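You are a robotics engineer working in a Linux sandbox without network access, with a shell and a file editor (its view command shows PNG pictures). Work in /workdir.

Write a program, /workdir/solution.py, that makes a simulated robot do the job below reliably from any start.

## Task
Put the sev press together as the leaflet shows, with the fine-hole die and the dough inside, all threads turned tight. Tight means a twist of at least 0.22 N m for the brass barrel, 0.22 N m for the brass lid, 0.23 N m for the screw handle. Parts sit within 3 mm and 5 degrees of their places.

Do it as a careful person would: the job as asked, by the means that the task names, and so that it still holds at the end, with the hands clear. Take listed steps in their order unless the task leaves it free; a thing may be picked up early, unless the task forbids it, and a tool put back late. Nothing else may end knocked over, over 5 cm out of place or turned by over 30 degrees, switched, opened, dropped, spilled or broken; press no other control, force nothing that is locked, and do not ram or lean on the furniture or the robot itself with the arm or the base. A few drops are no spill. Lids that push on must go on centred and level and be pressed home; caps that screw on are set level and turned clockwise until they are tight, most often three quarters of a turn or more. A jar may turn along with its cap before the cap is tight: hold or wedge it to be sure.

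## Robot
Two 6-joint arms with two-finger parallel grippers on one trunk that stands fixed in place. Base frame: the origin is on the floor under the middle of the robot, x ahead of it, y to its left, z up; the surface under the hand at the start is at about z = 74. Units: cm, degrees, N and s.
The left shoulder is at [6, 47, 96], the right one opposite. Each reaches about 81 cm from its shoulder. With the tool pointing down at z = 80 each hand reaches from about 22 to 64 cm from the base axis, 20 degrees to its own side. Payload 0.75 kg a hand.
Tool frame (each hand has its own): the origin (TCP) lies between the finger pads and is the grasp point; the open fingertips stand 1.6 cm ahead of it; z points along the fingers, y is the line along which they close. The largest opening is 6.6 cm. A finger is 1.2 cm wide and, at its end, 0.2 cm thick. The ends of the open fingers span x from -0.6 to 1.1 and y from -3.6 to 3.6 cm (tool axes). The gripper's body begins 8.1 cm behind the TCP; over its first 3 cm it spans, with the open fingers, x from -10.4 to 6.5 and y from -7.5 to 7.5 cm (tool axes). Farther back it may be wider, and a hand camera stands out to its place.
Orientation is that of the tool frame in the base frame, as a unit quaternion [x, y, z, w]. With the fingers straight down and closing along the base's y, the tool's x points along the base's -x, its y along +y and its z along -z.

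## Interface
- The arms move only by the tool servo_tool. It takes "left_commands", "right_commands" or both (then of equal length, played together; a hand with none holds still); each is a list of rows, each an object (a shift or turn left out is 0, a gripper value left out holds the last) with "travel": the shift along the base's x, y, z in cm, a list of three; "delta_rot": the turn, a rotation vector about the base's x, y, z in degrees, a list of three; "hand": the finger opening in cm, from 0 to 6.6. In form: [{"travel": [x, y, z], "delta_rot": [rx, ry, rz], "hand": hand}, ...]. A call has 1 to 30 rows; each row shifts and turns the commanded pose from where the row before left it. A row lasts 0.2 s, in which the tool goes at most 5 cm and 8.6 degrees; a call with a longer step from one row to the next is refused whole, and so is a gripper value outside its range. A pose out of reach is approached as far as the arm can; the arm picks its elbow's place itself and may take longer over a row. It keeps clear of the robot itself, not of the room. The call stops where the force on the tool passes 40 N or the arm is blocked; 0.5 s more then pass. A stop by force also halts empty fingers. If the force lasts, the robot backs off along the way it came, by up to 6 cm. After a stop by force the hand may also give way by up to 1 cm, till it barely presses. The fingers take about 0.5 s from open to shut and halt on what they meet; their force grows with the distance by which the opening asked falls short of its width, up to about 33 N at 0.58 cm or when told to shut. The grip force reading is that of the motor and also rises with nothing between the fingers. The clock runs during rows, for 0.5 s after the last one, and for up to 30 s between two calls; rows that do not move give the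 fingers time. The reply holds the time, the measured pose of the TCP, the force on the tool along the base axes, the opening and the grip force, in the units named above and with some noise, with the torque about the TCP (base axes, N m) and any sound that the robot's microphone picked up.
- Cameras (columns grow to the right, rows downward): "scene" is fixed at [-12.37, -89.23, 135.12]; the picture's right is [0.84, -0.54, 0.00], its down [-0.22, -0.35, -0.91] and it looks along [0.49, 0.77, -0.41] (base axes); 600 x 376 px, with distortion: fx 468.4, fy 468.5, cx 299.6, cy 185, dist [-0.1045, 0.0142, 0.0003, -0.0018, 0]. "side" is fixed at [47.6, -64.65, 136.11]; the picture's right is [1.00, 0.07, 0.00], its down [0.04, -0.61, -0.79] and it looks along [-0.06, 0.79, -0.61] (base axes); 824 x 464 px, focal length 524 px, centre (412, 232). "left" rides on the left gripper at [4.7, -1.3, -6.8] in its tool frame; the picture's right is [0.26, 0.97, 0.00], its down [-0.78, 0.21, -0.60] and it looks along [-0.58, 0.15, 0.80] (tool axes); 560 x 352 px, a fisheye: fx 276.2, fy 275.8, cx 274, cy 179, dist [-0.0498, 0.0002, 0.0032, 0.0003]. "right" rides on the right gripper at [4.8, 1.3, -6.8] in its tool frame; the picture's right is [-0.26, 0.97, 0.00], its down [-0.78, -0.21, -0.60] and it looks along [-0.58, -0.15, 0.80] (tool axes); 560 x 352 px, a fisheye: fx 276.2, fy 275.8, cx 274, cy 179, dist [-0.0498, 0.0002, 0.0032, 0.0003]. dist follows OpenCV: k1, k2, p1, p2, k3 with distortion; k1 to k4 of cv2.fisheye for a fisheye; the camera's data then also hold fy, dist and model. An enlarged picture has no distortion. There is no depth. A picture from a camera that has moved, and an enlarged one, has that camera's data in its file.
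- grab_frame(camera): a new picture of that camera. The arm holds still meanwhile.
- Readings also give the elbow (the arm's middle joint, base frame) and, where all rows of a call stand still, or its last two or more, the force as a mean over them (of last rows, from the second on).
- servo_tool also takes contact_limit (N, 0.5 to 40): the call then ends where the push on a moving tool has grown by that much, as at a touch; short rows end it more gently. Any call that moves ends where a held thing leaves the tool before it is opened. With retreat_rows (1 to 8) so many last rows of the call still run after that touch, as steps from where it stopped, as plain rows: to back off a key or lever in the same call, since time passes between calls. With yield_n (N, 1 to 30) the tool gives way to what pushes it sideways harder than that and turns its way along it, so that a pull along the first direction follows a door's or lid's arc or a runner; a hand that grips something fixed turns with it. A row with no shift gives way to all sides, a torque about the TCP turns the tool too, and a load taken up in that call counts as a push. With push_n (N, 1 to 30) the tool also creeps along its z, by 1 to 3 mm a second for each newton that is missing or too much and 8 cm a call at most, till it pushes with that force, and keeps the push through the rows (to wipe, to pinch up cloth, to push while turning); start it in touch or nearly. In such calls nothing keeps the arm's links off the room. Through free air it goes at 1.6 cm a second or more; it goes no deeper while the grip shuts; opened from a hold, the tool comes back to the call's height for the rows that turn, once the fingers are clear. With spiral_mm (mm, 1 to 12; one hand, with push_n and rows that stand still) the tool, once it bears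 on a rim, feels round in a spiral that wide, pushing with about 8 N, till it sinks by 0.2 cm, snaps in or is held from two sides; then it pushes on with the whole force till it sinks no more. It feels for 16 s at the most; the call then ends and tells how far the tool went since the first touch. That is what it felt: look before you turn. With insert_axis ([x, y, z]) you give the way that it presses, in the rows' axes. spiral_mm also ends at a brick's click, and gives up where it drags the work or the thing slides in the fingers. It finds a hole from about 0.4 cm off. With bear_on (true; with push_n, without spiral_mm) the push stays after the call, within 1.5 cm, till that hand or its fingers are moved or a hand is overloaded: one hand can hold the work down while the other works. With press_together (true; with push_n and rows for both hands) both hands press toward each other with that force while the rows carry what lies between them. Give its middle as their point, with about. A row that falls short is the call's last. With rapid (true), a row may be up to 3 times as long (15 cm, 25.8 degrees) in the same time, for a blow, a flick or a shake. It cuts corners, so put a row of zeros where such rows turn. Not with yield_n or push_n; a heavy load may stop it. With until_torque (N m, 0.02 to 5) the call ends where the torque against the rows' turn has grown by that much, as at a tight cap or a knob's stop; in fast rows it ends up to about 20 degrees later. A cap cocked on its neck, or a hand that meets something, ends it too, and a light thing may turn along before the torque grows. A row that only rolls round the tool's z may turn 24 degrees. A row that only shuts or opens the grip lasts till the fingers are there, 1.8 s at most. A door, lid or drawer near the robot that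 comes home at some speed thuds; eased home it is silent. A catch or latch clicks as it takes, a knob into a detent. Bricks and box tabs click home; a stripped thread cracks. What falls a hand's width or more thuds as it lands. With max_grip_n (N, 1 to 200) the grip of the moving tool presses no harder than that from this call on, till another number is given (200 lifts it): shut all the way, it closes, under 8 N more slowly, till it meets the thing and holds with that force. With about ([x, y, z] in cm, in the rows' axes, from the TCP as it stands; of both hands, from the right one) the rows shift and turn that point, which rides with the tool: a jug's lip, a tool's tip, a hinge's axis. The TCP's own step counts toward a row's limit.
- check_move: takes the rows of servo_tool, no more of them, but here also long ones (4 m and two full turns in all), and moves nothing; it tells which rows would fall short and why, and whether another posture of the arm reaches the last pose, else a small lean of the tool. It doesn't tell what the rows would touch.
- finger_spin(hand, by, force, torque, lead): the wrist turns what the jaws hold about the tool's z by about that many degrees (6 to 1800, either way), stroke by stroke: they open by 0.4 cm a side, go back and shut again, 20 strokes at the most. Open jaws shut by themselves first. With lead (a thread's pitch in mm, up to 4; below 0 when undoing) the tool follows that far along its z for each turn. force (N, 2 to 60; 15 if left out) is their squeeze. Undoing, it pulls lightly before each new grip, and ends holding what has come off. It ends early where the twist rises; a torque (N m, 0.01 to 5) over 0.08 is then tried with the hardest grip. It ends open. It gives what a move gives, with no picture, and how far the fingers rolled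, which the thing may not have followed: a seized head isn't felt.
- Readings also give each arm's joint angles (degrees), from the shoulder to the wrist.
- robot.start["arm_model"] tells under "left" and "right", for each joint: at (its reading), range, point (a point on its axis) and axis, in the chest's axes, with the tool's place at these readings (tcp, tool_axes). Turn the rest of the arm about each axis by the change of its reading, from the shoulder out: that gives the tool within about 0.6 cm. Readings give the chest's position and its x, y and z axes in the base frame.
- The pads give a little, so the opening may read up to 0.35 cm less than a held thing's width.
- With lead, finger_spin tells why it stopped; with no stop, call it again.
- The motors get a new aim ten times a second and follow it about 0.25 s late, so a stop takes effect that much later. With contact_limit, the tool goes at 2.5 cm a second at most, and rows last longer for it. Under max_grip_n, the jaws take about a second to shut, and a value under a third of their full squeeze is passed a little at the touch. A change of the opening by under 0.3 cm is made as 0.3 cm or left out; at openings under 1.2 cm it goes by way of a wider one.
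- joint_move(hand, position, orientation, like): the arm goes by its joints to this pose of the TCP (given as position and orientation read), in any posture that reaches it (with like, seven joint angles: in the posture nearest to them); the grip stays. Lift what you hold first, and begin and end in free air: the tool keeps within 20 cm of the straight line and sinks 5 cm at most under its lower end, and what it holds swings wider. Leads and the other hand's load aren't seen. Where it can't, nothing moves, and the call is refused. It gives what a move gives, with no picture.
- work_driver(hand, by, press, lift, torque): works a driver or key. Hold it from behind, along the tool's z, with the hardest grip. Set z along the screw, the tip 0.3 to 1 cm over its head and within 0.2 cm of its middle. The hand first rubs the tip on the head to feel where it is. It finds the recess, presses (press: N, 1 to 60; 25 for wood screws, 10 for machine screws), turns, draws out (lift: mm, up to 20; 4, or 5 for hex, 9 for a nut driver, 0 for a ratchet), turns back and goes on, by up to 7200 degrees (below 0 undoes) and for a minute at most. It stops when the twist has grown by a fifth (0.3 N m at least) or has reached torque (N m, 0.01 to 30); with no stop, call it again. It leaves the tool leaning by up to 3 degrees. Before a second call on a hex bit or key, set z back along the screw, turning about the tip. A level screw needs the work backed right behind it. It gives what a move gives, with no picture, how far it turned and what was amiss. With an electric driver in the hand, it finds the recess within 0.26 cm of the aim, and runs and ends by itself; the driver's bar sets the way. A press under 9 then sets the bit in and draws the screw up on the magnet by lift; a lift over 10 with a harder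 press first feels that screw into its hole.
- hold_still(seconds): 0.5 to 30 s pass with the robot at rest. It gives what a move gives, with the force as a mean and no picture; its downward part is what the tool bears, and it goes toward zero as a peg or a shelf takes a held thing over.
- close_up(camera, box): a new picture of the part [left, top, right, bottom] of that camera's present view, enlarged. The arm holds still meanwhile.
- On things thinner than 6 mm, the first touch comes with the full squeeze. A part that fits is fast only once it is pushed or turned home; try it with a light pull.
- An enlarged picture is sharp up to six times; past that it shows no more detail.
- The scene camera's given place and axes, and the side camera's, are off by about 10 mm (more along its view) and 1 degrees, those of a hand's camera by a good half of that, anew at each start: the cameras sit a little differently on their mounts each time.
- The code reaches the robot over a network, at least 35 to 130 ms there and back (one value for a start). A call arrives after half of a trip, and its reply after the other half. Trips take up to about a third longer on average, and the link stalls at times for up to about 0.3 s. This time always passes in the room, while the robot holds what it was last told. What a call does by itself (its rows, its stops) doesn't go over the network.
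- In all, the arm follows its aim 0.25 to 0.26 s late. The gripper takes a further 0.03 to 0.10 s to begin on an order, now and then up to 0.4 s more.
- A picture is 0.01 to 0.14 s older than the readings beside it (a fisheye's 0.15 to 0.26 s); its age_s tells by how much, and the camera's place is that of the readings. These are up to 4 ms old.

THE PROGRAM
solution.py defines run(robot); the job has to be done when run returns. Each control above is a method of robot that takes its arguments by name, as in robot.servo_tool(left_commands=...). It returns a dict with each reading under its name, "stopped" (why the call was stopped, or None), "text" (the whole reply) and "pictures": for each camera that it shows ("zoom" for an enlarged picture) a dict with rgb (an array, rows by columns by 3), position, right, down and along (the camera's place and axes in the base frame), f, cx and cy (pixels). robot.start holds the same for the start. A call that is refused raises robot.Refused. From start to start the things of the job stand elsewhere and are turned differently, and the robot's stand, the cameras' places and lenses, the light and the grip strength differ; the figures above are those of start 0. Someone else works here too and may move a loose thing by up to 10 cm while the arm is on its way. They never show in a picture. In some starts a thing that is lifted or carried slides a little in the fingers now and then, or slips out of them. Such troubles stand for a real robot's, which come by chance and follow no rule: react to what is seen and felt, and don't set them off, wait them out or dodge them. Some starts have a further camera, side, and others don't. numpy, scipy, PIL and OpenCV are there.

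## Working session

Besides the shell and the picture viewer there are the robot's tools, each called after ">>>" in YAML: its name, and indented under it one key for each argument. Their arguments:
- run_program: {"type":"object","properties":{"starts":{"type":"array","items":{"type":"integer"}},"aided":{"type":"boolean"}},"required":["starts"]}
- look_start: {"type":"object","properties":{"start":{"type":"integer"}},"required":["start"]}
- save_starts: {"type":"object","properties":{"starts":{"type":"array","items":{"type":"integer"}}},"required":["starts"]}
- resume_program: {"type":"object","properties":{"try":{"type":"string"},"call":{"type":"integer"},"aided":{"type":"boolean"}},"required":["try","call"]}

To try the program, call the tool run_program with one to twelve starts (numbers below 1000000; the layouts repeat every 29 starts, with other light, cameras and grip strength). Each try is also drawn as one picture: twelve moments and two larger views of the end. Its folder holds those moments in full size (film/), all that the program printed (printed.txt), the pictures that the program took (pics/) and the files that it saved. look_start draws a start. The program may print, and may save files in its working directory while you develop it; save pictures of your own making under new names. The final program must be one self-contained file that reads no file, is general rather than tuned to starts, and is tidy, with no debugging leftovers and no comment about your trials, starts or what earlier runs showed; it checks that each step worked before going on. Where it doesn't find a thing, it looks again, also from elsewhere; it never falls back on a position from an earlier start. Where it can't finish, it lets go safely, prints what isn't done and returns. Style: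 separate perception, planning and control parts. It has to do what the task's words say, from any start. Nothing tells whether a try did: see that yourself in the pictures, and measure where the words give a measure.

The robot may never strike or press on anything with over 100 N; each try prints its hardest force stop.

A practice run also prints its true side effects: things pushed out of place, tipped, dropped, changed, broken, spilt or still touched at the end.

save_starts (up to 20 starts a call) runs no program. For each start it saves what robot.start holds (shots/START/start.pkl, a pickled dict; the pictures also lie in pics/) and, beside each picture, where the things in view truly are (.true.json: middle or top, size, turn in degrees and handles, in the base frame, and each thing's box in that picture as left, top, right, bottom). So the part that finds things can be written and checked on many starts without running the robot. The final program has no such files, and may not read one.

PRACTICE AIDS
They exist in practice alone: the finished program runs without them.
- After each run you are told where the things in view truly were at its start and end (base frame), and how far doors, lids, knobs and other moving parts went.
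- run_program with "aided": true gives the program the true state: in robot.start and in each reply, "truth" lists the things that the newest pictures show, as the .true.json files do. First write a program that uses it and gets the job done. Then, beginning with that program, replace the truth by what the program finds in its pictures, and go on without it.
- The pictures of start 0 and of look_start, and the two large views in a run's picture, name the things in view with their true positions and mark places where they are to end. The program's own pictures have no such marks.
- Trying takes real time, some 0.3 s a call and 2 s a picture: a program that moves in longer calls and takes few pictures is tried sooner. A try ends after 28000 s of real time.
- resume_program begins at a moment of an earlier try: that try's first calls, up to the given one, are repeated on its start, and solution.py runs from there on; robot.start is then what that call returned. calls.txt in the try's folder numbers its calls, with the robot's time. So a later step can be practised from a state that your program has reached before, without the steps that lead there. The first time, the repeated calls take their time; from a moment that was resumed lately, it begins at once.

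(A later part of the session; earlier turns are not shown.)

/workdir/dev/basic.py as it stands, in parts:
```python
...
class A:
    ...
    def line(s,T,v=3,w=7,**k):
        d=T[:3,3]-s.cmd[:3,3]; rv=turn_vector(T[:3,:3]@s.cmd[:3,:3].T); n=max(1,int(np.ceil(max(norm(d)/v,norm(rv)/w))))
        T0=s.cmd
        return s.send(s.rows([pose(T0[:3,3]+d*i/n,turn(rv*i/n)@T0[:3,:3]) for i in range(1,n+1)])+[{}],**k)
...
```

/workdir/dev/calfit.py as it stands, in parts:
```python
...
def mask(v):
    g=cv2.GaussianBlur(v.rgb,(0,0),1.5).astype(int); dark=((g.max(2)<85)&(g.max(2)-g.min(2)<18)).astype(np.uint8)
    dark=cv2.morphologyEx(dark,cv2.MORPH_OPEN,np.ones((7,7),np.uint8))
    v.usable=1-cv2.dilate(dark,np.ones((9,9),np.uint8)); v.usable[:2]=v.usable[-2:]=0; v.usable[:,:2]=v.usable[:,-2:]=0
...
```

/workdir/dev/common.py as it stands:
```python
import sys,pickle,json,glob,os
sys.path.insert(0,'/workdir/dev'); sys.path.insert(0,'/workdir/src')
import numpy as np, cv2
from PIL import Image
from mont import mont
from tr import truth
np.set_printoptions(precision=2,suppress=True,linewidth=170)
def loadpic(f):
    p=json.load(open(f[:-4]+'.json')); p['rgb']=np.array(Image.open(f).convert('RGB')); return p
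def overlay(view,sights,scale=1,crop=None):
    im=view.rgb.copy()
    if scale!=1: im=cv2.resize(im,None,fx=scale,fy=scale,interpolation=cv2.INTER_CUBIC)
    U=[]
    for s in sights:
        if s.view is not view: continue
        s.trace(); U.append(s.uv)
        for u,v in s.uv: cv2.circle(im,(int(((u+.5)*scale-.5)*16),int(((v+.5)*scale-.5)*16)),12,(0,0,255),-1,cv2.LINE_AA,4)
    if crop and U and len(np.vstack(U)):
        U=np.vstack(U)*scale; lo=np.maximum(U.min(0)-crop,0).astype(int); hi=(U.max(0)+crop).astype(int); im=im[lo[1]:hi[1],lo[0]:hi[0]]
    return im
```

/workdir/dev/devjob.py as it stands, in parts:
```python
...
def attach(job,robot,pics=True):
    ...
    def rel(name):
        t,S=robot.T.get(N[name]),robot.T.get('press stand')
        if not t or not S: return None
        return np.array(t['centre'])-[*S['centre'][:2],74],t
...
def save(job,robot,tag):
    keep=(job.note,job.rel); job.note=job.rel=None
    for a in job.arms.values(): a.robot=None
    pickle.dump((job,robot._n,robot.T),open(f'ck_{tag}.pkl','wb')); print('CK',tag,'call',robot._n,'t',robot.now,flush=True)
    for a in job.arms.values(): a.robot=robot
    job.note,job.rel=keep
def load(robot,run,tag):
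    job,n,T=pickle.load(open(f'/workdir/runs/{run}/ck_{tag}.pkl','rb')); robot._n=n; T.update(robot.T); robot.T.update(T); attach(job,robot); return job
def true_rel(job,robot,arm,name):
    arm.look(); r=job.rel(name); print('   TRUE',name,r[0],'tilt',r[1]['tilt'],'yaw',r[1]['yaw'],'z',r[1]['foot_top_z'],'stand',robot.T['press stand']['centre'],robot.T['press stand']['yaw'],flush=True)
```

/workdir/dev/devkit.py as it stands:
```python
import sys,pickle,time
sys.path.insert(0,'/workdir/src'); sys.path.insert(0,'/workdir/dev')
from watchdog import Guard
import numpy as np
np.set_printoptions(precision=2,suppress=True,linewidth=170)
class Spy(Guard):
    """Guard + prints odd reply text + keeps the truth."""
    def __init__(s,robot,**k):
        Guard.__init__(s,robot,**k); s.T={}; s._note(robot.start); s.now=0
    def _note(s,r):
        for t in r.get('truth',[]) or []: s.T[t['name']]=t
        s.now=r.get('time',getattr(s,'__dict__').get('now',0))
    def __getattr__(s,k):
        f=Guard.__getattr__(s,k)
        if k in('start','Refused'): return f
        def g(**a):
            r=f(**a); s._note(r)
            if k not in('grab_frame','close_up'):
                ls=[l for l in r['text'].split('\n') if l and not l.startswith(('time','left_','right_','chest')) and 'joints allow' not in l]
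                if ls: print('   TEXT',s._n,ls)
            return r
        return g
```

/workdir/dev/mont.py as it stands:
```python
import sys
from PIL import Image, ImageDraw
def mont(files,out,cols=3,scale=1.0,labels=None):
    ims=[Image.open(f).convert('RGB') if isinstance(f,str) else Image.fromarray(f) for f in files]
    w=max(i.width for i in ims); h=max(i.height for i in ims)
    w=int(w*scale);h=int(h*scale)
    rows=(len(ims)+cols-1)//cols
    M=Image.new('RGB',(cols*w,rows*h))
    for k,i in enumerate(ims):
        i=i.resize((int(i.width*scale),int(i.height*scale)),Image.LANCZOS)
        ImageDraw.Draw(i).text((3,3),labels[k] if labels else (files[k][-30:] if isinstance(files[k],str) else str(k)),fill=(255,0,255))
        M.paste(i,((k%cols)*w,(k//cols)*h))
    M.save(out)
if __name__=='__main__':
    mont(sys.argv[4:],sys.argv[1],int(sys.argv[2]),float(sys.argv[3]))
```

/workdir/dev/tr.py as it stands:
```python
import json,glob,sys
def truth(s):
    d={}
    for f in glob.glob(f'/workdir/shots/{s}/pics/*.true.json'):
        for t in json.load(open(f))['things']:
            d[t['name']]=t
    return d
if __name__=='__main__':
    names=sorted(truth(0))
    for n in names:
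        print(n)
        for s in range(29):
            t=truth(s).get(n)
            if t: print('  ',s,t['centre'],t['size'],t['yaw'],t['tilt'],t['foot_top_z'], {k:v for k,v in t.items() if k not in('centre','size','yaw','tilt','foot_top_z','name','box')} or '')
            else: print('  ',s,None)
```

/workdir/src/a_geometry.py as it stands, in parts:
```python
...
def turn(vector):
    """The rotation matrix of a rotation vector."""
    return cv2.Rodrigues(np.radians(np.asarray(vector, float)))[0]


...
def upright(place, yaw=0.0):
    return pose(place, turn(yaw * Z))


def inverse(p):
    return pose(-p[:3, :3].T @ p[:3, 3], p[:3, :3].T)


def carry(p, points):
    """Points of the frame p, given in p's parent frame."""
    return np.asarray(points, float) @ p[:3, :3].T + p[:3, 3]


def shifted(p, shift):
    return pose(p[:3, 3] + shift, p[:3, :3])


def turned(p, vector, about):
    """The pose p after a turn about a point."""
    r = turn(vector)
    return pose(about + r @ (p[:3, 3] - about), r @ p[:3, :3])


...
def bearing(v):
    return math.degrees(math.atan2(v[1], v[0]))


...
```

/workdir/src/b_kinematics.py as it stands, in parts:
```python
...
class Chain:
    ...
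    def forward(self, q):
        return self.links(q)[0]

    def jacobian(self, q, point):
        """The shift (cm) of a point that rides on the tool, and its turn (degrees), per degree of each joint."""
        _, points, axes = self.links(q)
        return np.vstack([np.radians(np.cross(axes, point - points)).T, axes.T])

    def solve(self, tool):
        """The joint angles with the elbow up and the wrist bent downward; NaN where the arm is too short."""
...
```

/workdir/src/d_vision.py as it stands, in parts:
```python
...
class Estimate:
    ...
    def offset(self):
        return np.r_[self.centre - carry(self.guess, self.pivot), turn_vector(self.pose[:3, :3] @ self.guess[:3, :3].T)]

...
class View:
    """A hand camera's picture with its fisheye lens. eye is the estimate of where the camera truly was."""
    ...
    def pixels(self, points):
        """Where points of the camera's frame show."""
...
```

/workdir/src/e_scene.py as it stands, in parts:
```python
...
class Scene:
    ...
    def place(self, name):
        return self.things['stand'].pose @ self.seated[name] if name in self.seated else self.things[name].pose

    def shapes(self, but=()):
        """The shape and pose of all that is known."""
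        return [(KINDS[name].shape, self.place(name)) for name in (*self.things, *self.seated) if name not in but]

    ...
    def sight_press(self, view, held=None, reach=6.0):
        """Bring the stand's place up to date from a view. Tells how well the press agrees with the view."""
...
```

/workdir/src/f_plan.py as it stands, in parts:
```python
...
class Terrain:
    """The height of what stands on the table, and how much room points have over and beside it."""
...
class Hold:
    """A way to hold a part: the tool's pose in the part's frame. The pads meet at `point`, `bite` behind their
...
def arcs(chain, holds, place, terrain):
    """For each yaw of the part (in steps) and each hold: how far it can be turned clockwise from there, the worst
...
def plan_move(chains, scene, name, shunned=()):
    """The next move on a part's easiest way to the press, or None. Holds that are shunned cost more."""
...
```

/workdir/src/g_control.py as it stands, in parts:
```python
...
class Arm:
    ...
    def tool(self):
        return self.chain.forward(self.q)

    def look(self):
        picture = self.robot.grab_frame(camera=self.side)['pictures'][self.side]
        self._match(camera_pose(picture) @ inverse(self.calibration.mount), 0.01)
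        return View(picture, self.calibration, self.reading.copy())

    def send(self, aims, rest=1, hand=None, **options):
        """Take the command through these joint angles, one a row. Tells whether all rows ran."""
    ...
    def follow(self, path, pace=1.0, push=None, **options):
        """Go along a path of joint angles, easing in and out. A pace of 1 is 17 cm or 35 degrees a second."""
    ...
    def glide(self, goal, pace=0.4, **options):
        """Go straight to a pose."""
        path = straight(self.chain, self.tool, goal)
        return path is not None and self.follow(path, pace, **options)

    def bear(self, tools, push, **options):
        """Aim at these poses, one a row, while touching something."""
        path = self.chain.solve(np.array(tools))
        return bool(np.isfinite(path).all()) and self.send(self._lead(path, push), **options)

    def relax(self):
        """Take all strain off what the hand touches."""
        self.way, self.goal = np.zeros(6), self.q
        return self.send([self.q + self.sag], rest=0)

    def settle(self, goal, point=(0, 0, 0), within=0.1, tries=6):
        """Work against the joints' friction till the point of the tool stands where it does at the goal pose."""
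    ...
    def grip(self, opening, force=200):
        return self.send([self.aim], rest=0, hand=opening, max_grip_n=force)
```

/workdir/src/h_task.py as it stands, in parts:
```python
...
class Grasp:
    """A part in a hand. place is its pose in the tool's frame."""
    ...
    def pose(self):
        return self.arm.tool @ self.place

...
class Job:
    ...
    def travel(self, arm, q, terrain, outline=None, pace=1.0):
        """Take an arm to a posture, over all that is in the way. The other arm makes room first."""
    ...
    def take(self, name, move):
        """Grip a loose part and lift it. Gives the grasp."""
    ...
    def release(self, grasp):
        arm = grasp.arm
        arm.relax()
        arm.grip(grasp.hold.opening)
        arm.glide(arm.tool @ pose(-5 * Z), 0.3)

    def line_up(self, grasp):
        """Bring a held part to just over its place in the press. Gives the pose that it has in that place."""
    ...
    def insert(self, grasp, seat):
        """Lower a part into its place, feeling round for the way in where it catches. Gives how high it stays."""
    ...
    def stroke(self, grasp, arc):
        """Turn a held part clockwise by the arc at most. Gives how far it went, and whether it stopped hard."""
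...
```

>>> resume_program:
  try: "020_start24"
  call: 364
  aided: true

```text
start 24: the program ran to its end; ended at 772 s after 203 calls; force stops 0; side effects: none; picture: runs/021_start24/film.png
truly, at the start (base frame, cm): press stand middle [36.4, -5.0, 77.2], turned -71.0 degrees; catch dish middle [38.8, 22.6, 76.3], turned -90.0 degrees; brass yoke middle [50.3, 19.1, 76.2], turned -90.0 degrees; fine-hole die middle [23.2, 27.0, 75.4], turned -13.0 degrees; dough roll middle [45.7, -43.9, 76.8], turned 26.0 degrees; brass piston middle [36.6, -27.4, 76.7], turned -89.0 degrees; brass barrel middle [45.1, -32.9, 78.0], turned -139.0 degrees; brass lid middle [36.1, -36.9, 77.0], turned -89.0 degrees; screw handle middle [25.9, -27.9, 76.2], turned 120.0 degrees; barrel board middle [37.2, -32.4, 76.1], turned -89.0 degrees; star die middle [27.5, 15.0, 75.7], turned -90.0 degrees; napkin middle [35.6, -67.9, 75.5], its own corners [[38.2, -65.4, 74.0], [42.6, -71.4, 75.9], [37.0, -81.0, 74.1], [24.5, -58.9, 74.1]], 38% lying open; die board middle [39.3, 19.1, 74.5], turned -90.0 degrees
truly, at the end (base frame, cm): press stand middle [36.4, -5.0, 77.2], turned -71.0 degrees; catch dish middle [36.4, -4.9, 76.5], turned 105.0 degrees; brass yoke middle [36.4, -5.0, 79.6], turned -71.0 degrees; dough roll middle [36.5, -4.8, 83.3], turned -59.0 degrees; brass piston middle [36.3, -5.0, 87.8], turned 146.0 degrees; brass barrel middle [36.4, -5.0, 83.9], turned -134.0 degrees; brass lid middle [36.3, -5.0, 89.2], turned 79.0 degrees; screw handle middle [25.8, -27.7, 76.2], turned 120.0 degrees; star die middle [27.5, 15.0, 75.7], turned -90.0 degrees; die board middle [39.3, 19.1, 74.5], turned -90.0 degrees; barrel board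 middle [37.2, -32.4, 76.1], turned -89.0 degrees; leaflet middle [68.8, -10.4, 87.3], turned -90.0 degrees
.94] tilt 1.1 | err [-0.    0.03 -0.06] truetilt 0 inhand [-0.07 -0.02 -0.12] [-0.54  1.74 -0.01]
464 held score=0.54 lid at [-0.24 -0.1  19.1 ] tilt 0.9 | err [ 0.06 -0.   -0.1 ] truetilt 2 inhand [-0.07  0.02  0.1 ] [-0.31  1.33  0.03]
464 press score=0.61 lid at [-0.31 -0.12 19.08] tilt 0.9 | err [-0.01 -0.02 -0.12] truetilt 2
467 held score=0.51 lid at [-0.26 -0.07 16.86] tilt 0.3 | err [-0.06  0.03 -0.14] truetilt 1 inhand [-0.08  0.02  0.13] [-0.55  1.32  0.03]
467 press score=0.61 lid at [-0.19  0.   16.97] tilt 0.3 | err [ 0.01  0.1  -0.03] truetilt 1
473 held score=0.53 lid at [-0.18  0.02 16.67] tilt 0.2 | err [ 0.02  0.12 -0.03] truetilt 1 inhand [-0.09  0.02  0.13] [-0.35  1.15  0.05]
473 press score=0.62 lid at [-0.37 -0.11 16.5 ] tilt 0.2 | err [-0.17 -0.01 -0.2 ] truetilt 1
479 lined up miss=0.16 lid at [ 0.14  0.1  16.62] tilt 0.3
480 lowered height=0.37 lid at [ 0.11  0.01 15.62] tilt 0.4
481 wiggled height=0.19 lid at [ 0.1  -0.   15.44] tilt 0.4
   TRUE lid [ 0.1  0.  15.7] tilt 0 yaw 71.0 z [87.7, 91.7] stand [36.4, -5.0, 77.2] -71.0
CK lid call 482 t 632.0
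484 stroke arc=180 went=179.82 free=True M=[-0.18  0.14  0.12] F=[3.  2.5 5.1] h=13.49
   TRUE lid [ 0.2  0.1 15.6] tilt 1 yaw -109.0 z [87.5, 91.6] stand [36.4, -5.0, 77.2] -71.0
498 stroke arc=180 went=179.62 free=True M=[-0.06 -0.1   0.12] F=[ 1.7 -0.7  6.6] h=13.31
   TRUE lid [ 0.2  0.1 15.5] tilt 1 yaw 70.0 z [87.4, 91.6] stand [36.4, -5.0, 77.2] -71.0
511 stroke arc=180 went=179.49 free=True M=[-0.27  0.1   0.07] F=[3.5 3.8 8.4] h=13.22
   TRUE lid [ 0.3  0.1 15.5] tilt 2 yaw -110.0 z [87.3, 91.6] stand [36.4, -5.0, 77.2] -71.0
524 stroke arc=180 went=179.83 free=True M=[0.02 0.03 0.1 ] F=[ 0.8 -0.3  5. ] h=13.14
   TRUE lid [ 0.1  0.  15.4] tilt 0 yaw 69.0 z [87.3, 91.4] stand [36.4, -5.0, 77.2] -71.0
537 stroke arc=180 went=179.75 free=True M=[-0.34 -0.02  0.09] F=[3.9 4.7 8.3] h=13.28
   TRUE lid [ 0.3  0.1 15.3] tilt 2 yaw -110.0 z [87.2, 91.4] stand [36.4, -5.0, 77.2] -71.0
552 stroke arc=180 went=179.12 free=True M=[-0.12 -0.02  0.18] F=[3.4 0.4 5.5] h=12.95
   TRUE lid [ 0.3  0.1 15.2] tilt 1 yaw 83.0 z [87.1, 91.3] stand [36.4, -5.0, 77.2] -71.0
   TEXT 564 ['stopped in row 26 (right hand): the held thing left the tool; the commanded pose is now the measured one']
564 stroke arc=180 went=179.19 free=False M=[ 0.04 -0.17 -0.02] F=[-4.3 -4.6  1.3] h=12.71
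   TRUE lid [ 1.2  0.5 15.3] tilt 7 yaw 79.0 z [86.7, 91.8] stand [36.4, -5.0, 77.2] -71.0
CK tight call 567 t 772.4
```

```bash
cd /workdir; grep -v "held score\|press score" runs/021_start24/printed.txt | head -28 | cut -c1-150; cd runs/021_start24; ls pics | tail -4; python3 ../../dev/mont.py /tmp/m.png 2 0.6 ov0473_press_lid.jpg $(ls ov*press_piston.jpg | tail -1) ; python3 - <<'E'
import glob; from PIL import Image
a=Image.open('/tmp/m.png'); f=sorted(glob.glob('pics/*right.png'))[-2:]
o=Image.new('RGB',(a.width,a.height+420)); o.paste(a,(0,0))
for i,x in enumerate(f): o.paste(Image.open(x).resize((672,420)),(i*672,a.height))
o.save('/tmp/m.png')
E
```

```text
MOVE dough right 0 None lag [ 0.27 -1.18 -0.37  0.09  0.14  0.45]
370 check score=0.93 dough at [  9.04 -39.     2.8 ] tilt 0.0 | err [-0.26 -0.1   0.  ] truetilt 0
373 check score=0.94 dough at [  9.02 -39.01   2.8 ] tilt 0.0 | err [-0.28 -0.11  0.  ] truetilt 0
377 at grip miss=[ 0.03 -0.05  0.03]
378 gripped opening=3.78 width=4.20
398 lined up miss=0.04 dough at [ 0.05  0.04 17.33] tilt 0.4
399 lowered height=5.19 dough at [-0.01  0.21 14.49] tilt 0.2
   TRUE dough [0.1 0.2 9.3] tilt 0 yaw -59.0 z [80.5, 86.1] stand [36.4, -5.0, 77.2] -71.0
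CK dough call 403 t 537.6
MOVE piston right 0 None lag [-0.24 -1.61  0.59  1.03 -0.68  0.15]
406 check score=0.63 piston at [  0.19 -22.35   2.78] tilt 0.0 | err [-0.01  0.05  0.08] truetilt 0
409 check score=0.61 piston at [  0.23 -22.32   2.78] tilt 0.0 | err [0.03 0.08 0.08] truetilt 0
412 at grip miss=[ 0.05  0.01 -0.03]
413 gripped opening=1.31 width=1.38
437 lined up miss=0.11 piston at [-0.04  0.11 16.17] tilt 0.4
438 lowered height=1.35 piston at [ 0.12  0.3  15.13] tilt 0.5
439 wiggled height=0.38 piston at [-0.03  0.1  14.15] tilt 0.5
   TRUE piston [ 0.   0.  13.8] tilt 0 yaw 146.0 z [86.1, 89.5] stand [36.4, -5.0, 77.2] -71.0
CK piston call 443 t 585.0
MOVE lid right 0 None lag [-0.28 -1.38  0.18  1.11 -0.62 -0.01]
446 check score=0.67 lid at [ -0.27 -31.9    2.97] tilt 0.0 | err [ 0.03  0.   -0.03] truetilt 0
448 check score=0.66 lid at [ -0.31 -31.95   2.93] tilt 0.0 | err [-0.01 -0.05 -0.07] truetilt 0
451 at grip miss=[-0.   -0.01  0.13]
452 gripped opening=2.94 width=2.94
479 lined up miss=0.16 lid at [ 0.14  0.1  16.62] tilt 0.3
480 lowered height=0.37 lid at [ 0.11  0.01 15.62] tilt 0.4
481 wiggled height=0.19 lid at [ 0.1  -0.   15.44] tilt 0.4
   TRUE lid [ 0.1  0.  15.7] tilt 0 yaw 71.0 z [87.7, 91.7] stand [36.4, -5.0, 77.2] -71.0
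607_right.json
607_right.png
620_right.json
620_right.png
```

View /tmp/m.png

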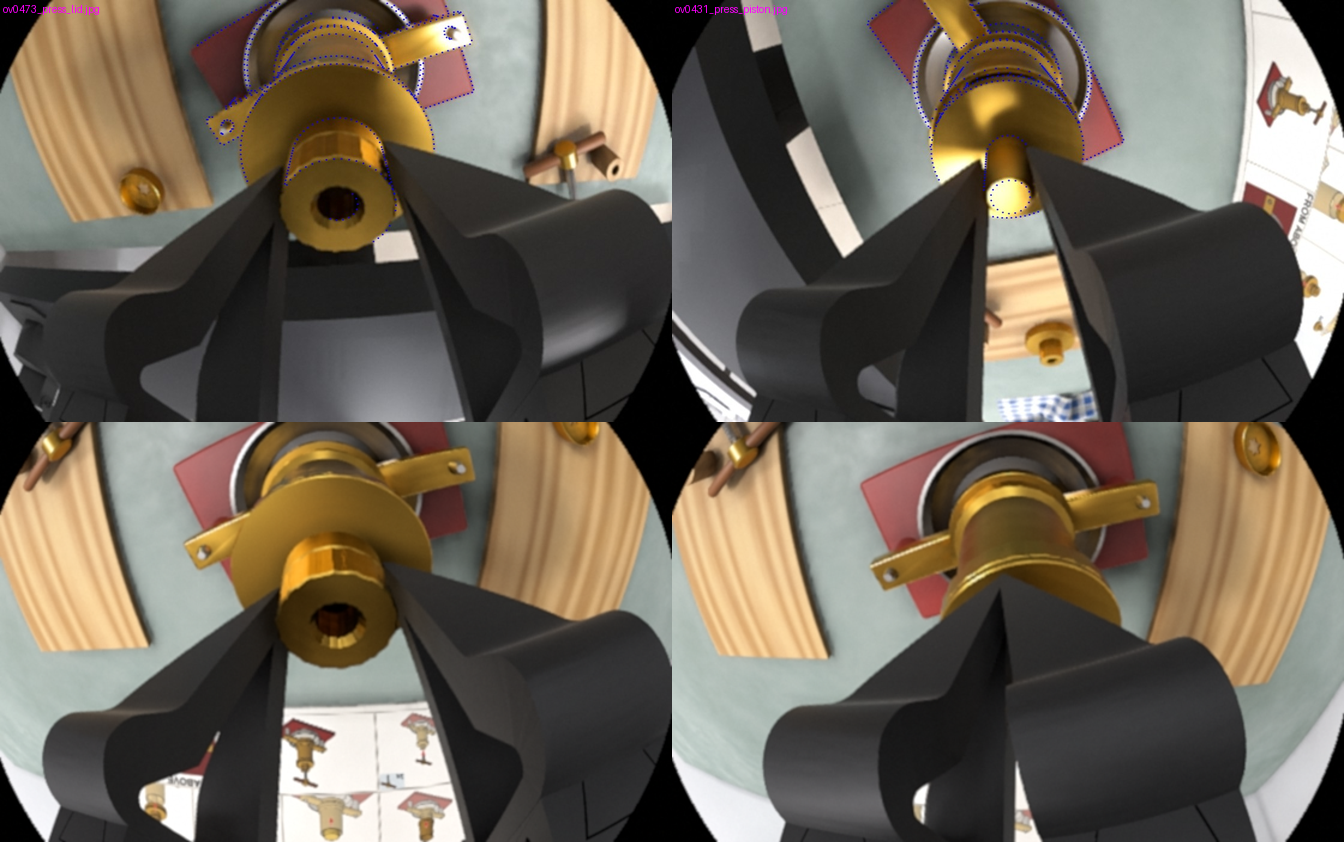

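```bash
cd /workdir
cat > solution.py <<'E'
import sys; sys.path.insert(0,'/workdir/dev')
from devjob import *
def run(robot):
    robot=Spy(robot,total=1500); job=load(robot,'021_start24','tight'); arm=job.arms['right']; sc=job.scene; name='lid'
    def lag(t):
        J=arm.chain.jacobian(arm.reading,arm.chain.forward(arm.reading)[:3,3]); tq=np.degrees(J[:3]).T@arm.force/100+J[3:].T@arm.torque
        print(t,'lag',arm.aim-arm.reading,'drift',arm.aim-arm.reading+tq/STIFFNESS)
    lag('start'); arm.glide(arm.tool@pose(-4*Z)); lag('up'); arm.grip(OPEN); lag('open'); sc.seated['lid']=pose(13.22*Z)
    hold=Hold(0.75*Z,6.34,0,0.6); T=Terrain(sc.shapes(['lid'])); place=sc.place('lid')
    L,c,tools=arcs(arm.chain,[hold],place,T); i=(c+200/np.maximum(L,1))[:,0].argmin(); tool=inverse(place)@tools[(i-6)%36,0]
    job.travel(arm,arm.chain.solve(place@tool@pose((1.8,0,-3))),Terrain(sc.shapes())); lag('travel'); print('press',sc.sight_press(arm.look())); place=sc.place('lid')
    for off in ((1.8,0,-1.5),(1.8,0,0),(0,0,0)):
        arm.glide(place@tool@pose(off),.2); lag('glide'); print(arm.settle(place@tool@pose(off),hold.pinch,.1)); lag('settle')
    arm.relax(); lag('relax'); arm.grip(0); lag('grip'); t0=arm.tool
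    def rep(t):
        arm.look(); r=job.rel(name)
        print(t,'yaw %.1f'%bearing(arm.tool[:3,0]),'Mz',arm.torque[2],'op',arm.opening,'| true',r[0].round(1),r[1]['yaw'],robot.T['brass barrel']['yaw'],flush=True)
    rep('g')
    for a in (-3,-6,-10,-15,-20,-26,-32,-40):
        arm.bear([turned(t0,-a*Z,place[:3,3])],(-1*Z,hold.pinch),rest=0); rep(a)
    lag('undone')
    g=Grasp(arm,'lid',hold); job.stroke(g,100); rep('until'); job.release(g); lag('rel')
    save(job,robot,'lidtight'); name='handle'
    m=plan_move({s:a.chain for s,a in job.arms.items()},job.scene,name); print('MOVE',name,m.side,m.hold.tilt,m.spot)
    g=job.take(name,m); lag('taken'); seat=job.line_up(g); job.g=g; job.seat=seat; lag('lined'); save(job,robot,'lined')
E
```

```text
(no output)
```

>>> resume_program:
  try: "021_start24"
  call: 567
  aided: true

```text
start 24: the program ran to its end; ended at 833 s after 65 calls; force stops 0; side effects: press screw is still touched; picture: runs/022_start24/film.png
truly, at the start (base frame, cm): press stand middle [36.4, -5.0, 77.2], turned -71.0 degrees; catch dish middle [38.8, 22.6, 76.3], turned -90.0 degrees; brass yoke middle [50.3, 19.1, 76.2], turned -90.0 degrees; fine-hole die middle [23.2, 27.0, 75.4], turned -13.0 degrees; dough roll middle [45.7, -43.9, 76.8], turned 26.0 degrees; brass piston middle [36.6, -27.4, 76.7], turned -89.0 degrees; brass barrel middle [45.1, -32.9, 78.0], turned -139.0 degrees; brass lid middle [36.1, -36.9, 77.0], turned -89.0 degrees; screw handle middle [25.9, -27.9, 76.2], turned 120.0 degrees; barrel board middle [37.2, -32.4, 76.1], turned -89.0 degrees; star die middle [27.5, 15.0, 75.7], turned -90.0 degrees; napkin middle [35.6, -67.9, 75.5], its own corners [[38.2, -65.4, 74.0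], [42.6, -71.4, 75.9], [37.0, -81.0, 74.1], [24.5, -58.9, 74.1]], 38% lying open; die board middle [39.3, 19.1, 74.5], turned -90.0 degrees
truly, at the end (base frame, cm): press stand middle [36.4, -5.0, 77.2], turned -71.0 degrees; catch dish middle [36.4, -4.9, 76.5], turned 105.0 degrees; brass yoke middle [36.4, -5.0, 79.6], turned -72.0 degrees; dough roll middle [36.3, -5.1, 83.3], turned -59.0 degrees; brass piston middle [36.5, -5.0, 87.8], turned 149.0 degrees; brass barrel middle [36.4, -5.0, 83.9], turned -142.0 degrees; brass lid middle [36.4, -5.0, 89.2], turned 67.0 degrees; screw handle middle [36.1, -5.3, 95.3], turned 117.0 degrees; star die middle [27.5, 15.0, 75.7], turned -90.0 degrees; die board middle [39.3, 19.1, 74.5], turned -90.0 degrees; barrel board middle [37.2, -32.4, 76.1], turned -89.0 degrees; leaflet middle [68.8, -10.4, 87.3], turned -90.0 degrees
e [ 0.   0.1 15.2] 83.0 -134.0
-3 yaw -129.2 Mz -0.41 op 6.24 | true [ 0.   0.1 15.2] 85.0 -133.0
-6 yaw -126.3 Mz -0.39 op 6.24 | true [ 0.   0.1 15.2] 88.0 -133.0
-10 yaw -122.0 Mz -0.31 op 6.24 | true [ 0.   0.1 15.2] 92.0 -133.0
-15 yaw -116.7 Mz -0.22 op 6.24 | true [ 0.   0.  15.2] 98.0 -133.0
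-20 yaw -111.5 Mz -0.12 op 6.24 | true [ 0.   0.  15.2] 103.0 -133.0
-26 yaw -105.5 Mz -0.14 op 6.24 | true [ 0.1  0.  15.2] 109.0 -133.0
-32 yaw -99.7 Mz -0.11 op 6.24 | true [ 0.1  0.  15.2] 115.0 -133.0
-40 yaw -91.6 Mz -0.09 op 6.24 | true [ 0.1  0.  15.2] 123.0 -133.0
undone lag [ 0.85 -0.29  1.53 -1.25 -0.76  3.08] drift [ 0.79 -0.39  1.4  -2.21 -1.23  3.66]
   TEXT 597 ['stopped in row 10 (right hand): the torque grew by the amount asked; the commanded pose is now the measured one']
597 stroke arc=100 went=57.55 free=False M=[-0.03 -0.09 -0.29] F=[-1.1 -1.8  0.3] h=13.16
until yaw -149.1 Mz -0.29 op 6.27 | true [ 0.1  0.  15.2] 68.0 -141.0
rel lag [ 0.32 -1.53  0.33 -0.08 -0.11  1.01] drift [ 0.8  -0.93  0.63  0.16 -0.12  0.97]
CK lidtight call 601 t 796.9
MOVE handle right 66 None
605 check score=0.66 handle at [-10.68 -22.74   1.86] tilt 88.3 | err [-0.08 -0.04 -0.34] truetilt 90
607 check score=0.62 handle at [-10.49 -22.67   2.11] tilt 86.8 | err [ 0.11  0.03 -0.09] truetilt 90
611 at grip miss=[-0.08 -0.03 -0.1 ]
612 gripped opening=0.90 width=0.94
614 held score=0.64 handle at [-10.52 -22.67   4.86] tilt 89.1 | err [-0.02 -0.07 -0.14] truetilt 90 inhand [0.12 0.02 0.22] [ 0.17 -2.09 -0.63]
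taken lag [-0.27 -0.96  1.48  0.07 -4.36  0.44] drift [-0.36 -0.27  1.82  0.26 -4.75  0.84]
623 held score=0.61 handle at [-0.14  0.06 22.9 ] tilt 0.4 | err [0.16 0.16 0.1 ] truetilt 1 inhand [ 0.13 -0.04  0.22] [ 1.45 -2.1  -0.35]
623 press score=0.34 handle at [-0.1  -0.02 22.82] tilt 0.4 | err [0.2  0.08 0.02] truetilt 1
626 held score=0.62 handle at [-0.14 -0.03 21.74] tilt 0.2 | err [0.16 0.07 0.04] truetilt 1 inhand [ 0.14 -0.07  0.21] [ 2.45 -1.9  -0.21]
626 press score=0.34 handle at [-0.12  0.22 21.73] tilt 0.2 | err [0.18 0.32 0.03] truetilt 1
630 held score=0.63 handle at [-0.09 -0.01 21.3 ] tilt 0.4 | err [0.21 0.39 0.  ] truetilt 2 inhand [ 0.14 -0.07  0.21] [ 2.61 -1.84 -0.19]
630 press score=0.36 handle at [ 0.04 -0.21 21.29] tilt 0.4 | err [ 0.34  0.19 -0.01] truetilt 2
632 lined up miss=0.03 handle at [ 0.12 -0.02 21.39] tilt 0.9
lined lag [ 0.41  0.62  1.59 -6.67  1.78  7.6 ] drift [ 0.04  0.66  2.25 -5.49  2.15  7.97]
CK lined call 632 t 833.4
```

```bash
cd /workdir; head -17 runs/022_start24/printed.txt | cut -c1-150; cd runs/022_start24; python3 ../../dev/mont.py /tmp/m.png 2 0.62 ov0623_press_handle.jpg ov0630_press_handle.jpg
```

```text
start lag [ 0.   -0.05 -0.04  0.19  0.73 -0.24] drift [-0.08 -0.   -0.18  0.14  0.29  0.02]
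up lag [-0.06 -1.1  -0.14  0.15  0.17  2.69] drift [ 0.62 -0.25  0.24  0.39  0.07  2.4 ]
open lag [-0.01 -1.04 -0.12  0.12  0.2   2.71] drift [ 0.22 -0.2   0.17  0.08 -0.17  2.31]
travel lag [ 0.88  0.32  0.97 -0.85 -0.09  2.97] drift [ 0.8  -0.28  0.62 -0.76 -0.32  3.42]
press 0.583023957144182
glide lag [ 1.03  0.44  0.92 -1.31 -0.15  3.96] drift [ 0.65 -0.23  0.46 -1.61 -0.44  3.57]
0.09732819636516019
settle lag [ 1.03  0.44  0.92 -1.31 -0.15  3.96] drift [ 0.65 -0.23  0.46 -1.61 -0.44  3.57]
glide lag [ 1.08  0.48  0.83 -1.29 -0.25  4.26] drift [ 1.08 -0.04  0.48 -1.22 -0.44  4.13]
0.09830115823845204
settle lag [ 1.08  0.48  0.83 -1.29 -0.25  4.26] drift [ 1.08 -0.04  0.48 -1.22 -0.44  4.13]
glide lag [ 0.48  0.71 -0.73 -0.96  0.48  3.59] drift [ 0.03  1.15  0.32 -1.2   2.71  3.65]
0.07187427319476164
settle lag [ 0.49 -0.89  0.1  -0.91 -0.08  3.17] drift [ 0.19 -0.06  0.59 -1.    0.23  3.73]
relax lag [ 0.75 -0.18  0.26 -0.97  0.08  3.34] drift [ 0.23 -0.23 -0.03 -1.31 -0.6   3.34]
grip lag [ 0.78 -0.21  0.3  -0.78  0.    3.34] drift [ 0.32 -0.36  0.39 -1.07  0.35  3.18]
g yaw -131.5 Mz 0.03 op 6.24 | true [ 0.   0.1 15.2] 83.0 -134.0
```

View /tmp/m.png

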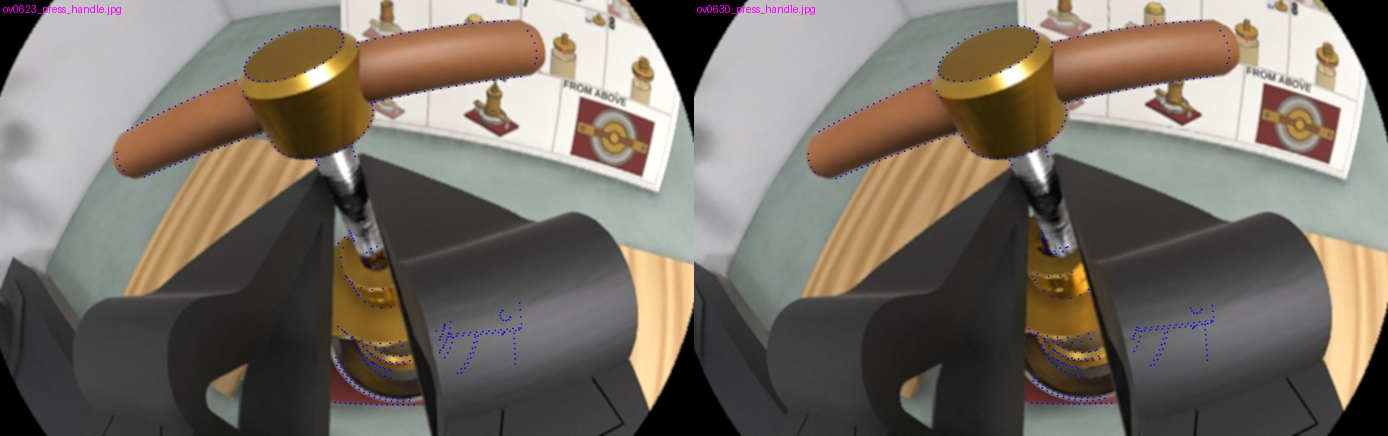

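```bash
cd /workdir
cat > solution.py <<'E'
import sys; sys.path.insert(0,'/workdir/dev')
from devjob import *
def run(robot):
    robot=Spy(robot,total=600); job=Job(robot); attach(job,robot); arm=job.arms['right']
    def lag(t):
        J=arm.chain.jacobian(arm.reading,arm.chain.forward(arm.reading)[:3,3]); tq=np.degrees(J[:3]).T@arm.force/100+J[3:].T@arm.torque
        print(t,'q',arm.reading.round(0),'lag',arm.aim-arm.reading,'drift',(arm.aim-arm.reading+tq/STIFFNESS).round(1))
    lag('start'); q0=arm.q.copy()
    for d in ((0,0,0,0,0,2),(0,0,0,0,0,100),(0,0,0,0,0,0),(0,0,0,40,0,0),(0,0,0,40,-40,0),(0,0,0,0,0,0),(-30,0,0,40,-40,-120),(0,0,0,0,0,0),(-30,-10,10,-40,-60,100),(0,0,0,0,0,0)):
        arm.follow([q0+d]); lag(str(d))
    arm.grip(0); lag('shut'); arm.grip(OPEN); lag('open'); arm.glide(shifted(arm.tool,3*Z)); lag('up'); arm.glide(shifted(arm.tool,-3*Z)); lag('down')
    arm.send([arm.aim],rest=0); lag('still');arm.send([arm.aim],rest=4); lag('still')
E
```

```text
(no output)
```

>>> run_program:
  starts: [24]
  aided: true

```text
start 24: the program ran to its end; ended at 40 s after 16 calls; force stops 0; side effects: none; picture: runs/023_start24/film.png
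truly, at the start (base frame, cm): press stand middle [36.4, -5.0, 77.2], turned -71.0 degrees; catch dish middle [38.8, 22.6, 76.3], turned -90.0 degrees; brass yoke middle [50.3, 19.1, 76.2], turned -90.0 degrees; fine-hole die middle [23.2, 27.0, 75.4], turned -13.0 degrees; dough roll middle [45.7, -43.9, 76.8], turned 26.0 degrees; brass piston middle [36.6, -27.4, 76.7], turned -89.0 degrees; brass barrel middle [45.1, -32.9, 78.0], turned -139.0 degrees; brass lid middle [36.1, -36.9, 77.0], turned -89.0 degrees; screw handle middle [25.9, -27.9, 76.2], turned 120.0 degrees; barrel board middle [37.2, -32.4, 76.1], turned -89.0 degrees; star die middle [27.5, 15.0, 75.7], turned -90.0 degrees; napkin middle [35.6, -67.9, 75.5], its own corners [[38.2, -65.4, 74.0], [42.6, -71.4, 75.9], [37.0, -81.0, 74.1], [24.5, -58.9, 74.1]], 38% lying open; die board middle [39.3, 19.1, 74.5], turned -90.0 degrees
truly, at the end (base frame, cm): press stand middle [36.4, -5.0, 77.2], turned -71.0 degrees; catch dish middle [38.8, 22.6, 76.3], turned -90.0 degrees; brass yoke middle [50.3, 19.1, 76.2], turned -90.0 degrees; fine-hole die middle [23.2, 27.0, 75.4], turned -13.0 degrees; dough roll middle [45.7, -43.9, 76.8], turned 26.0 degrees; brass piston middle [36.6, -27.4, 76.7], turned -89.0 degrees; brass barrel middle [45.1, -32.9, 78.0], turned -139.0 degrees; brass lid middle [36.1, -36.9, 77.0], turned -89.0 degrees; screw handle middle [25.9, -27.9, 76.2], turned 120.0 degrees; barrel board middle [37.2, -32.4, 76.1], turned -89.0 degrees; star die middle [27.5, 15.0, 75.7], turned -90.0 degrees; napkin middle [35.6, -67.9, 75.5], its own corners [[38.2, -65.4, 74.0], [42.6, -71.4, 75.9], [37.0, -81.0, 74.1], [24.5, -58.9, 74.1]], 38% lying open; die board middle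 [39.3, 19.1, 74.5], turned -90.0 degrees
start q [  7.  -9. 110.  -0.  80.   7.] lag [0. 0. 0. 0. 0. 0.] drift [-0.  -0.  -0.   0.  -0.   0.1]
(0, 0, 0, 0, 0, 2) q [  7.  -9. 110.  -0.  80.   8.] lag [-0.04 -0.01  0.    0.07 -0.27  0.32] drift [ 0.2  0.1  0.3  0.   0.1 -0.2]
(0, 0, 0, 0, 0, 100) q [  7.  -8. 109.  -1.  81. 107.] lag [-0.44 -0.58  0.39  0.99 -1.17 -0.47] drift [-0.6 -0.3  1.2  0.7 -0.1 -1. ]
(0, 0, 0, 0, 0, 0) q [  6.  -9. 110.   1.  79.   6.] lag [-0.17 -0.59  0.37  0.1   0.04 -0.5 ] drift [-0.1 -0.5 -0.3  0.3 -1.3 -0.3]
(0, 0, 0, 40, 0, 0) q [  7.  -8. 110.  39.  80.   7.] lag [ 0.31  0.11 -0.28  0.62  0.11 -0.51] drift [ 0.9  0.3  0.4 -0.6  1.1 -0.7]
(0, 0, 0, 40, -40, 0) q [  7.  -9. 110.  40.  40.   7.] lag [-0.19 -0.79  0.16  0.73  0.33 -1.14] drift [ 0.1 -0.9 -0.4  1.5 -0.4 -0.9]
(0, 0, 0, 0, 0, 0) q [  6.  -9. 110.   1.  81.   6.] lag [-0.11  0.3  -0.54 -0.07 -0.03 -0.31] drift [-0.1  0.5  0.   0.1  0.8  0.1]
(-30, 0, 0, 40, -40, -120) q [ -24.   -8.  109.   40.   42. -114.] lag [ 0.18 -0.44  0.63 -0.18 -1.82 -0.01] drift [ 0.5 -0.9  0.5 -0.  -1.5 -0. ]
(0, 0, 0, 0, 0, 0) q [  7. -10. 110.  -1.  78.   7.] lag [ 0.09 -0.53  0.45  0.07  0.04 -0.06] drift [-0.5 -0.6 -0.2 -0.6 -1.3 -0.3]
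(-30, -10, 10, -40, -60, 100) q [-22. -18. 120. -44.  22. 110.] lag [-1.42 -1.05  0.43  3.48 -1.65 -3.63] drift [-0.6 -1.1 -0.3  3.2 -2.8 -3.7]
(0, 0, 0, 0, 0, 0) q [  5.  -9. 110.   4.  78.   3.] lag [ 0.25  0.38 -0.67  0.03  0.3  -0.33] drift [ 0.   0.5 -0.  -0.3  1.4  0.2]
shut q [  5.  -9. 110.   4.  79.   3.] lag [ 0.24  0.18 -0.41  0.04 -0.03 -0.4 ] drift [-0.3  0.5  0.2 -0.6  0.7  0.1]
open q [  6.  -9. 110.   4.  78.   3.] lag [ 0.13  0.14 -0.38  0.02  0.24 -0.33] drift [-0.   0.1 -0.5 -0.1  0.3 -0.2]
up q [  6. -10. 105.   4.  84.   3.] lag [ 0.12 -0.55 -0.52 -0.04  0.08  0.29] drift [-0.1 -0.2 -0.2 -0.5  0.1 -0.1]
down q [  6.  -9. 109.   4.  79.   3.] lag [ 0.11  0.32  0.63  0.   -0.41 -0.46] drift [ 0.2 -0.1  0.3  0.2 -0.4 -0.3]
still q [  6.  -9. 109.   4.  79.   3.] lag [ 0.09  0.29  0.63  0.04 -0.44 -0.48] drift [ 0.   0.1  0.4  0.3 -0.5 -0.1]
still q [  6.  -9. 110.   4.  79.   3.] lag [ 0.09  0.27  0.59  0.04 -0.42 -0.48] drift [ 0.1 -0.   0.2  0.2 -0.6 -0.2]
```

```bash
cd /workdir
cat > solution.py <<'E'
import sys; sys.path.insert(0,'/workdir/dev')
from devjob import *
def run(robot):
    robot=Spy(robot,total=1500); job=load(robot,'022_start24','lined'); sc=job.scene; name='handle'; g=job.g; arm=g.arm
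    def rep(t):
        arm.look(); r=job.rel(name)
        print(t,'M',arm.torque,'F',arm.force,'op',arm.opening,'| true',r[0].round(1),r[1]['tilt'],r[1]['yaw'],r[1]['foot_top_z'],'lid',robot.T['brass lid']['yaw'],flush=True)
    rep('start'); job.note=lambda *a,**k: None
    print(job.insert(g,job.seat)); rep('in')
    arm.bear([arm.tool],(-4*Z,g.foot)); rep('pressed')
    for k in range(2): print(job.stroke(g,25)); rep('turn')
    job.release(g); rep('released'); save(job,robot,'in')
    t=robot.T['screw handle']; sc.seated['handle']=upright((t['centre'][2]-3.9-74)*Z,t['yaw']-robot.T['press stand']['yaw'])
    hold=Hold(BAR_Z*Z,2.4,0,.7); T=Terrain(sc.shapes(['handle'])); place=sc.place('handle')
    L,c,tools=arcs(arm.chain,[hold],place,T); i=max((0,18),key=lambda i:L[i,0]); print(L[[0,18],0]); tool=tools[i,0]; ax=place[:3,3]
    job.travel(arm,arm.chain.solve(tool@pose(-4*Z)),Terrain(sc.shapes())); arm.grip(5); arc=L[i,0]
    for k in range(24):
        arm.glide(tool,.5); arm.settle(tool,hold.pinch,.12); arm.relax(); arm.grip(0); g=Grasp(arm,'handle',hold)
        went,hard=job.stroke(g,180); rep(f'{k} {went:.0f}'); 
        if hard or went<170: break
        arm.relax(); arm.grip(5); t1=shifted(arm.tool,2.3*Z); arm.glide(t1)
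        arm.follow(arm.chain.solve(np.array([turned(t1,a*Z,ax) for a in range(10,181,10)])),1.2); tool[2,3]=robot.T['screw handle']['centre'][2]-3.9+hold.tool[2,3]
    save(job,robot,'tight')
E
```

```text
(no output)
```

>>> resume_program:
  try: "022_start24"
  call: 632
  aided: true

```text
start 24: the program crashed; ended at 853 s after 17 calls; force stops 0; side effects: none; picture: runs/024_start24/film.png
truly, at the start (base frame, cm): press stand middle [36.4, -5.0, 77.2], turned -71.0 degrees; catch dish middle [38.8, 22.6, 76.3], turned -90.0 degrees; brass yoke middle [50.3, 19.1, 76.2], turned -90.0 degrees; fine-hole die middle [23.2, 27.0, 75.4], turned -13.0 degrees; dough roll middle [45.7, -43.9, 76.8], turned 26.0 degrees; brass piston middle [36.6, -27.4, 76.7], turned -89.0 degrees; brass barrel middle [45.1, -32.9, 78.0], turned -139.0 degrees; brass lid middle [36.1, -36.9, 77.0], turned -89.0 degrees; screw handle middle [25.9, -27.9, 76.2], turned 120.0 degrees; barrel board middle [37.2, -32.4, 76.1], turned -89.0 degrees; star die middle [27.5, 15.0, 75.7], turned -90.0 degrees; napkin middle [35.6, -67.9, 75.5], its own corners [[38.2, -65.4, 74.0], [42.6, -71.4, 75.9], [37.0, -81.0, 74.1], [24.5, -58.9, 74.1]], 38% lying open; die board middle [39.3, 19.1, 74.5], turned -90.0 degrees
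truly, at the end (base frame, cm): press stand middle [36.4, -5.0, 77.2], turned -71.0 degrees; catch dish middle [36.3, -5.0, 76.5], turned 104.0 degrees; brass yoke middle [36.5, -4.9, 79.6], turned -71.0 degrees; brass barrel middle [36.5, -4.9, 83.9], turned -142.0 degrees; brass lid middle [36.5, -4.9, 89.2], turned 67.0 degrees; screw handle middle [41.9, 4.3, 75.1], turned -176.0 degrees; star die middle [27.5, 15.1, 75.7], turned -90.0 degrees; die board middle [39.3, 19.2, 74.5], turned -89.0 degrees; barrel board middle [37.2, -32.4, 76.1], turned -89.0 degrees; leaflet middle [68.8, -10.4, 87.3], turned -90.0 degrees
start M [ 0.06 -0.03 -0.08] F [-2.7 -4.5 -0.2] op 0.9 | true [-0.3 -0.2 21.3] 5 119.0 [91.3, 99.3] lid 67.0
1.7104085382109986
in M [0.08 0.02 0.05] F [-1.1 -4.1  4.2] op 0.9 | true [-0.4 -0.1 21. ] 12 129.0 [90.8, 99.3] lid 67.0
pressed M [-0.12  0.    0.12] F [2.1 2.  2.4] op 0.9 | true [-0.4 -0.1 21. ] 12 128.0 [90.7, 99.3] lid 67.0
(np.float64(25.438414299696092), False)
turn M [0.05 0.02 0.06] F [ 0.  -6.5 -0.5] op 0.9 | true [-0.1 -0.3 21.3] 9 103.0 [91.0, 99.5] lid 67.0
(np.float64(25.599391488540988), False)
turn M [ 0.07 -0.06  0.05] F [-2.9 -6.4 -0.2] op 0.9 | true [ 0.3 -0.5 22.7] 5 78.0 [92.3, 101.0] lid 67.0
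   TEXT 648 ['heard: thud, thud']
released M [ 0.06 -0.02  0.09] F [-0.5 -8.   1.2] op 3.1 | true [5.5 9.3 1.1] 81 -176.0 [72.3, 77.9] lid 67.0
CK in call 649 t 852.9
[0. 0.]
Traceback (most recent call last):
  File "solution.py", line 16, in run
    job.travel(arm,arm.chain.solve(tool@pose(-4*Z)),Terrain(sc.shapes())); arm.grip(5); arc=L[i,0]
    ~~~~~~~~~~^^^^^^^^^^^^^^^^^^^^^^^^^^^^^^^^^^^^^^^^^^^^^^^^^^^^^^^^^^^
  File "/workdir/src/h_task.py", line 69, in travel
    raise Mishap(f'the {arm.side} arm found no way')
h_task.Mishap: the right arm found no way
```

```bash
cd /workdir
cat > dev/fing.py <<'E'
from common import *
from h_task import *
job,n,T=pickle.load(open('/workdir/runs/022_start24/ck_lined.pkl','rb')); cal=job.arms['right'].calibration
print(cal.offset); cam=cal.mount@pose(cal.offset[6:9],turn(cal.offset[9:])); print(cam[:3,3])
f22=sorted(glob.glob('/workdir/runs/022_start24/pics/*_right.png')); f21=sorted(glob.glob('/workdir/runs/021_start24/pics/*_right.png'))
ims=[]
Zs=(1.6,0,-2,-3.5,-5,-6.5)
for f,op in ((f22[-1],.9),(f21[-2],2.94),(f22[0],6.6),(f21[-1],0)):
    v=View(loadpic(f),cal,np.zeros(6)); im=(255*(v.rgb/255.)**.55).astype(np.uint8); im=cv2.resize(im,None,fx=1.3,fy=1.3)
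    for s in(-1,1):
        prev=None
        for z in Zs:
            l,r,t=(np.interp(z,(-7,-3.5,1.6),e) for e in((-2.9,-2.9,-.4),(2.9,2.9,.9),(2.8,2.5,.25)))
            P=np.array([(l,s*op/2,z),(r,s*op/2,z),(r,s*(op/2+t),z),(l,s*(op/2+t),z)]); U=(v.pixels(carry(inverse(cam),P))*1.3).astype(int)
            cv2.polylines(im,[U],True,(255,0,0),1)
            if prev is not None:
                for a,b in zip(U,prev): cv2.line(im,tuple(map(int,a)),tuple(map(int,b)),(0,0,255),1)
            prev=U
    ims.append(im)
Image.fromarray(np.vstack([np.hstack(ims[:2]),np.hstack(ims[2:])])).save('/tmp/m.png')
E
cd dev; timeout 100 python3 fing.py
```

```text
[-0.5   0.44 -0.66  1.05 -0.    2.42 -0.09  0.04 -0.11 -0.05 -0.72 -0.25]
[ 4.93  1.15 -6.89]
```

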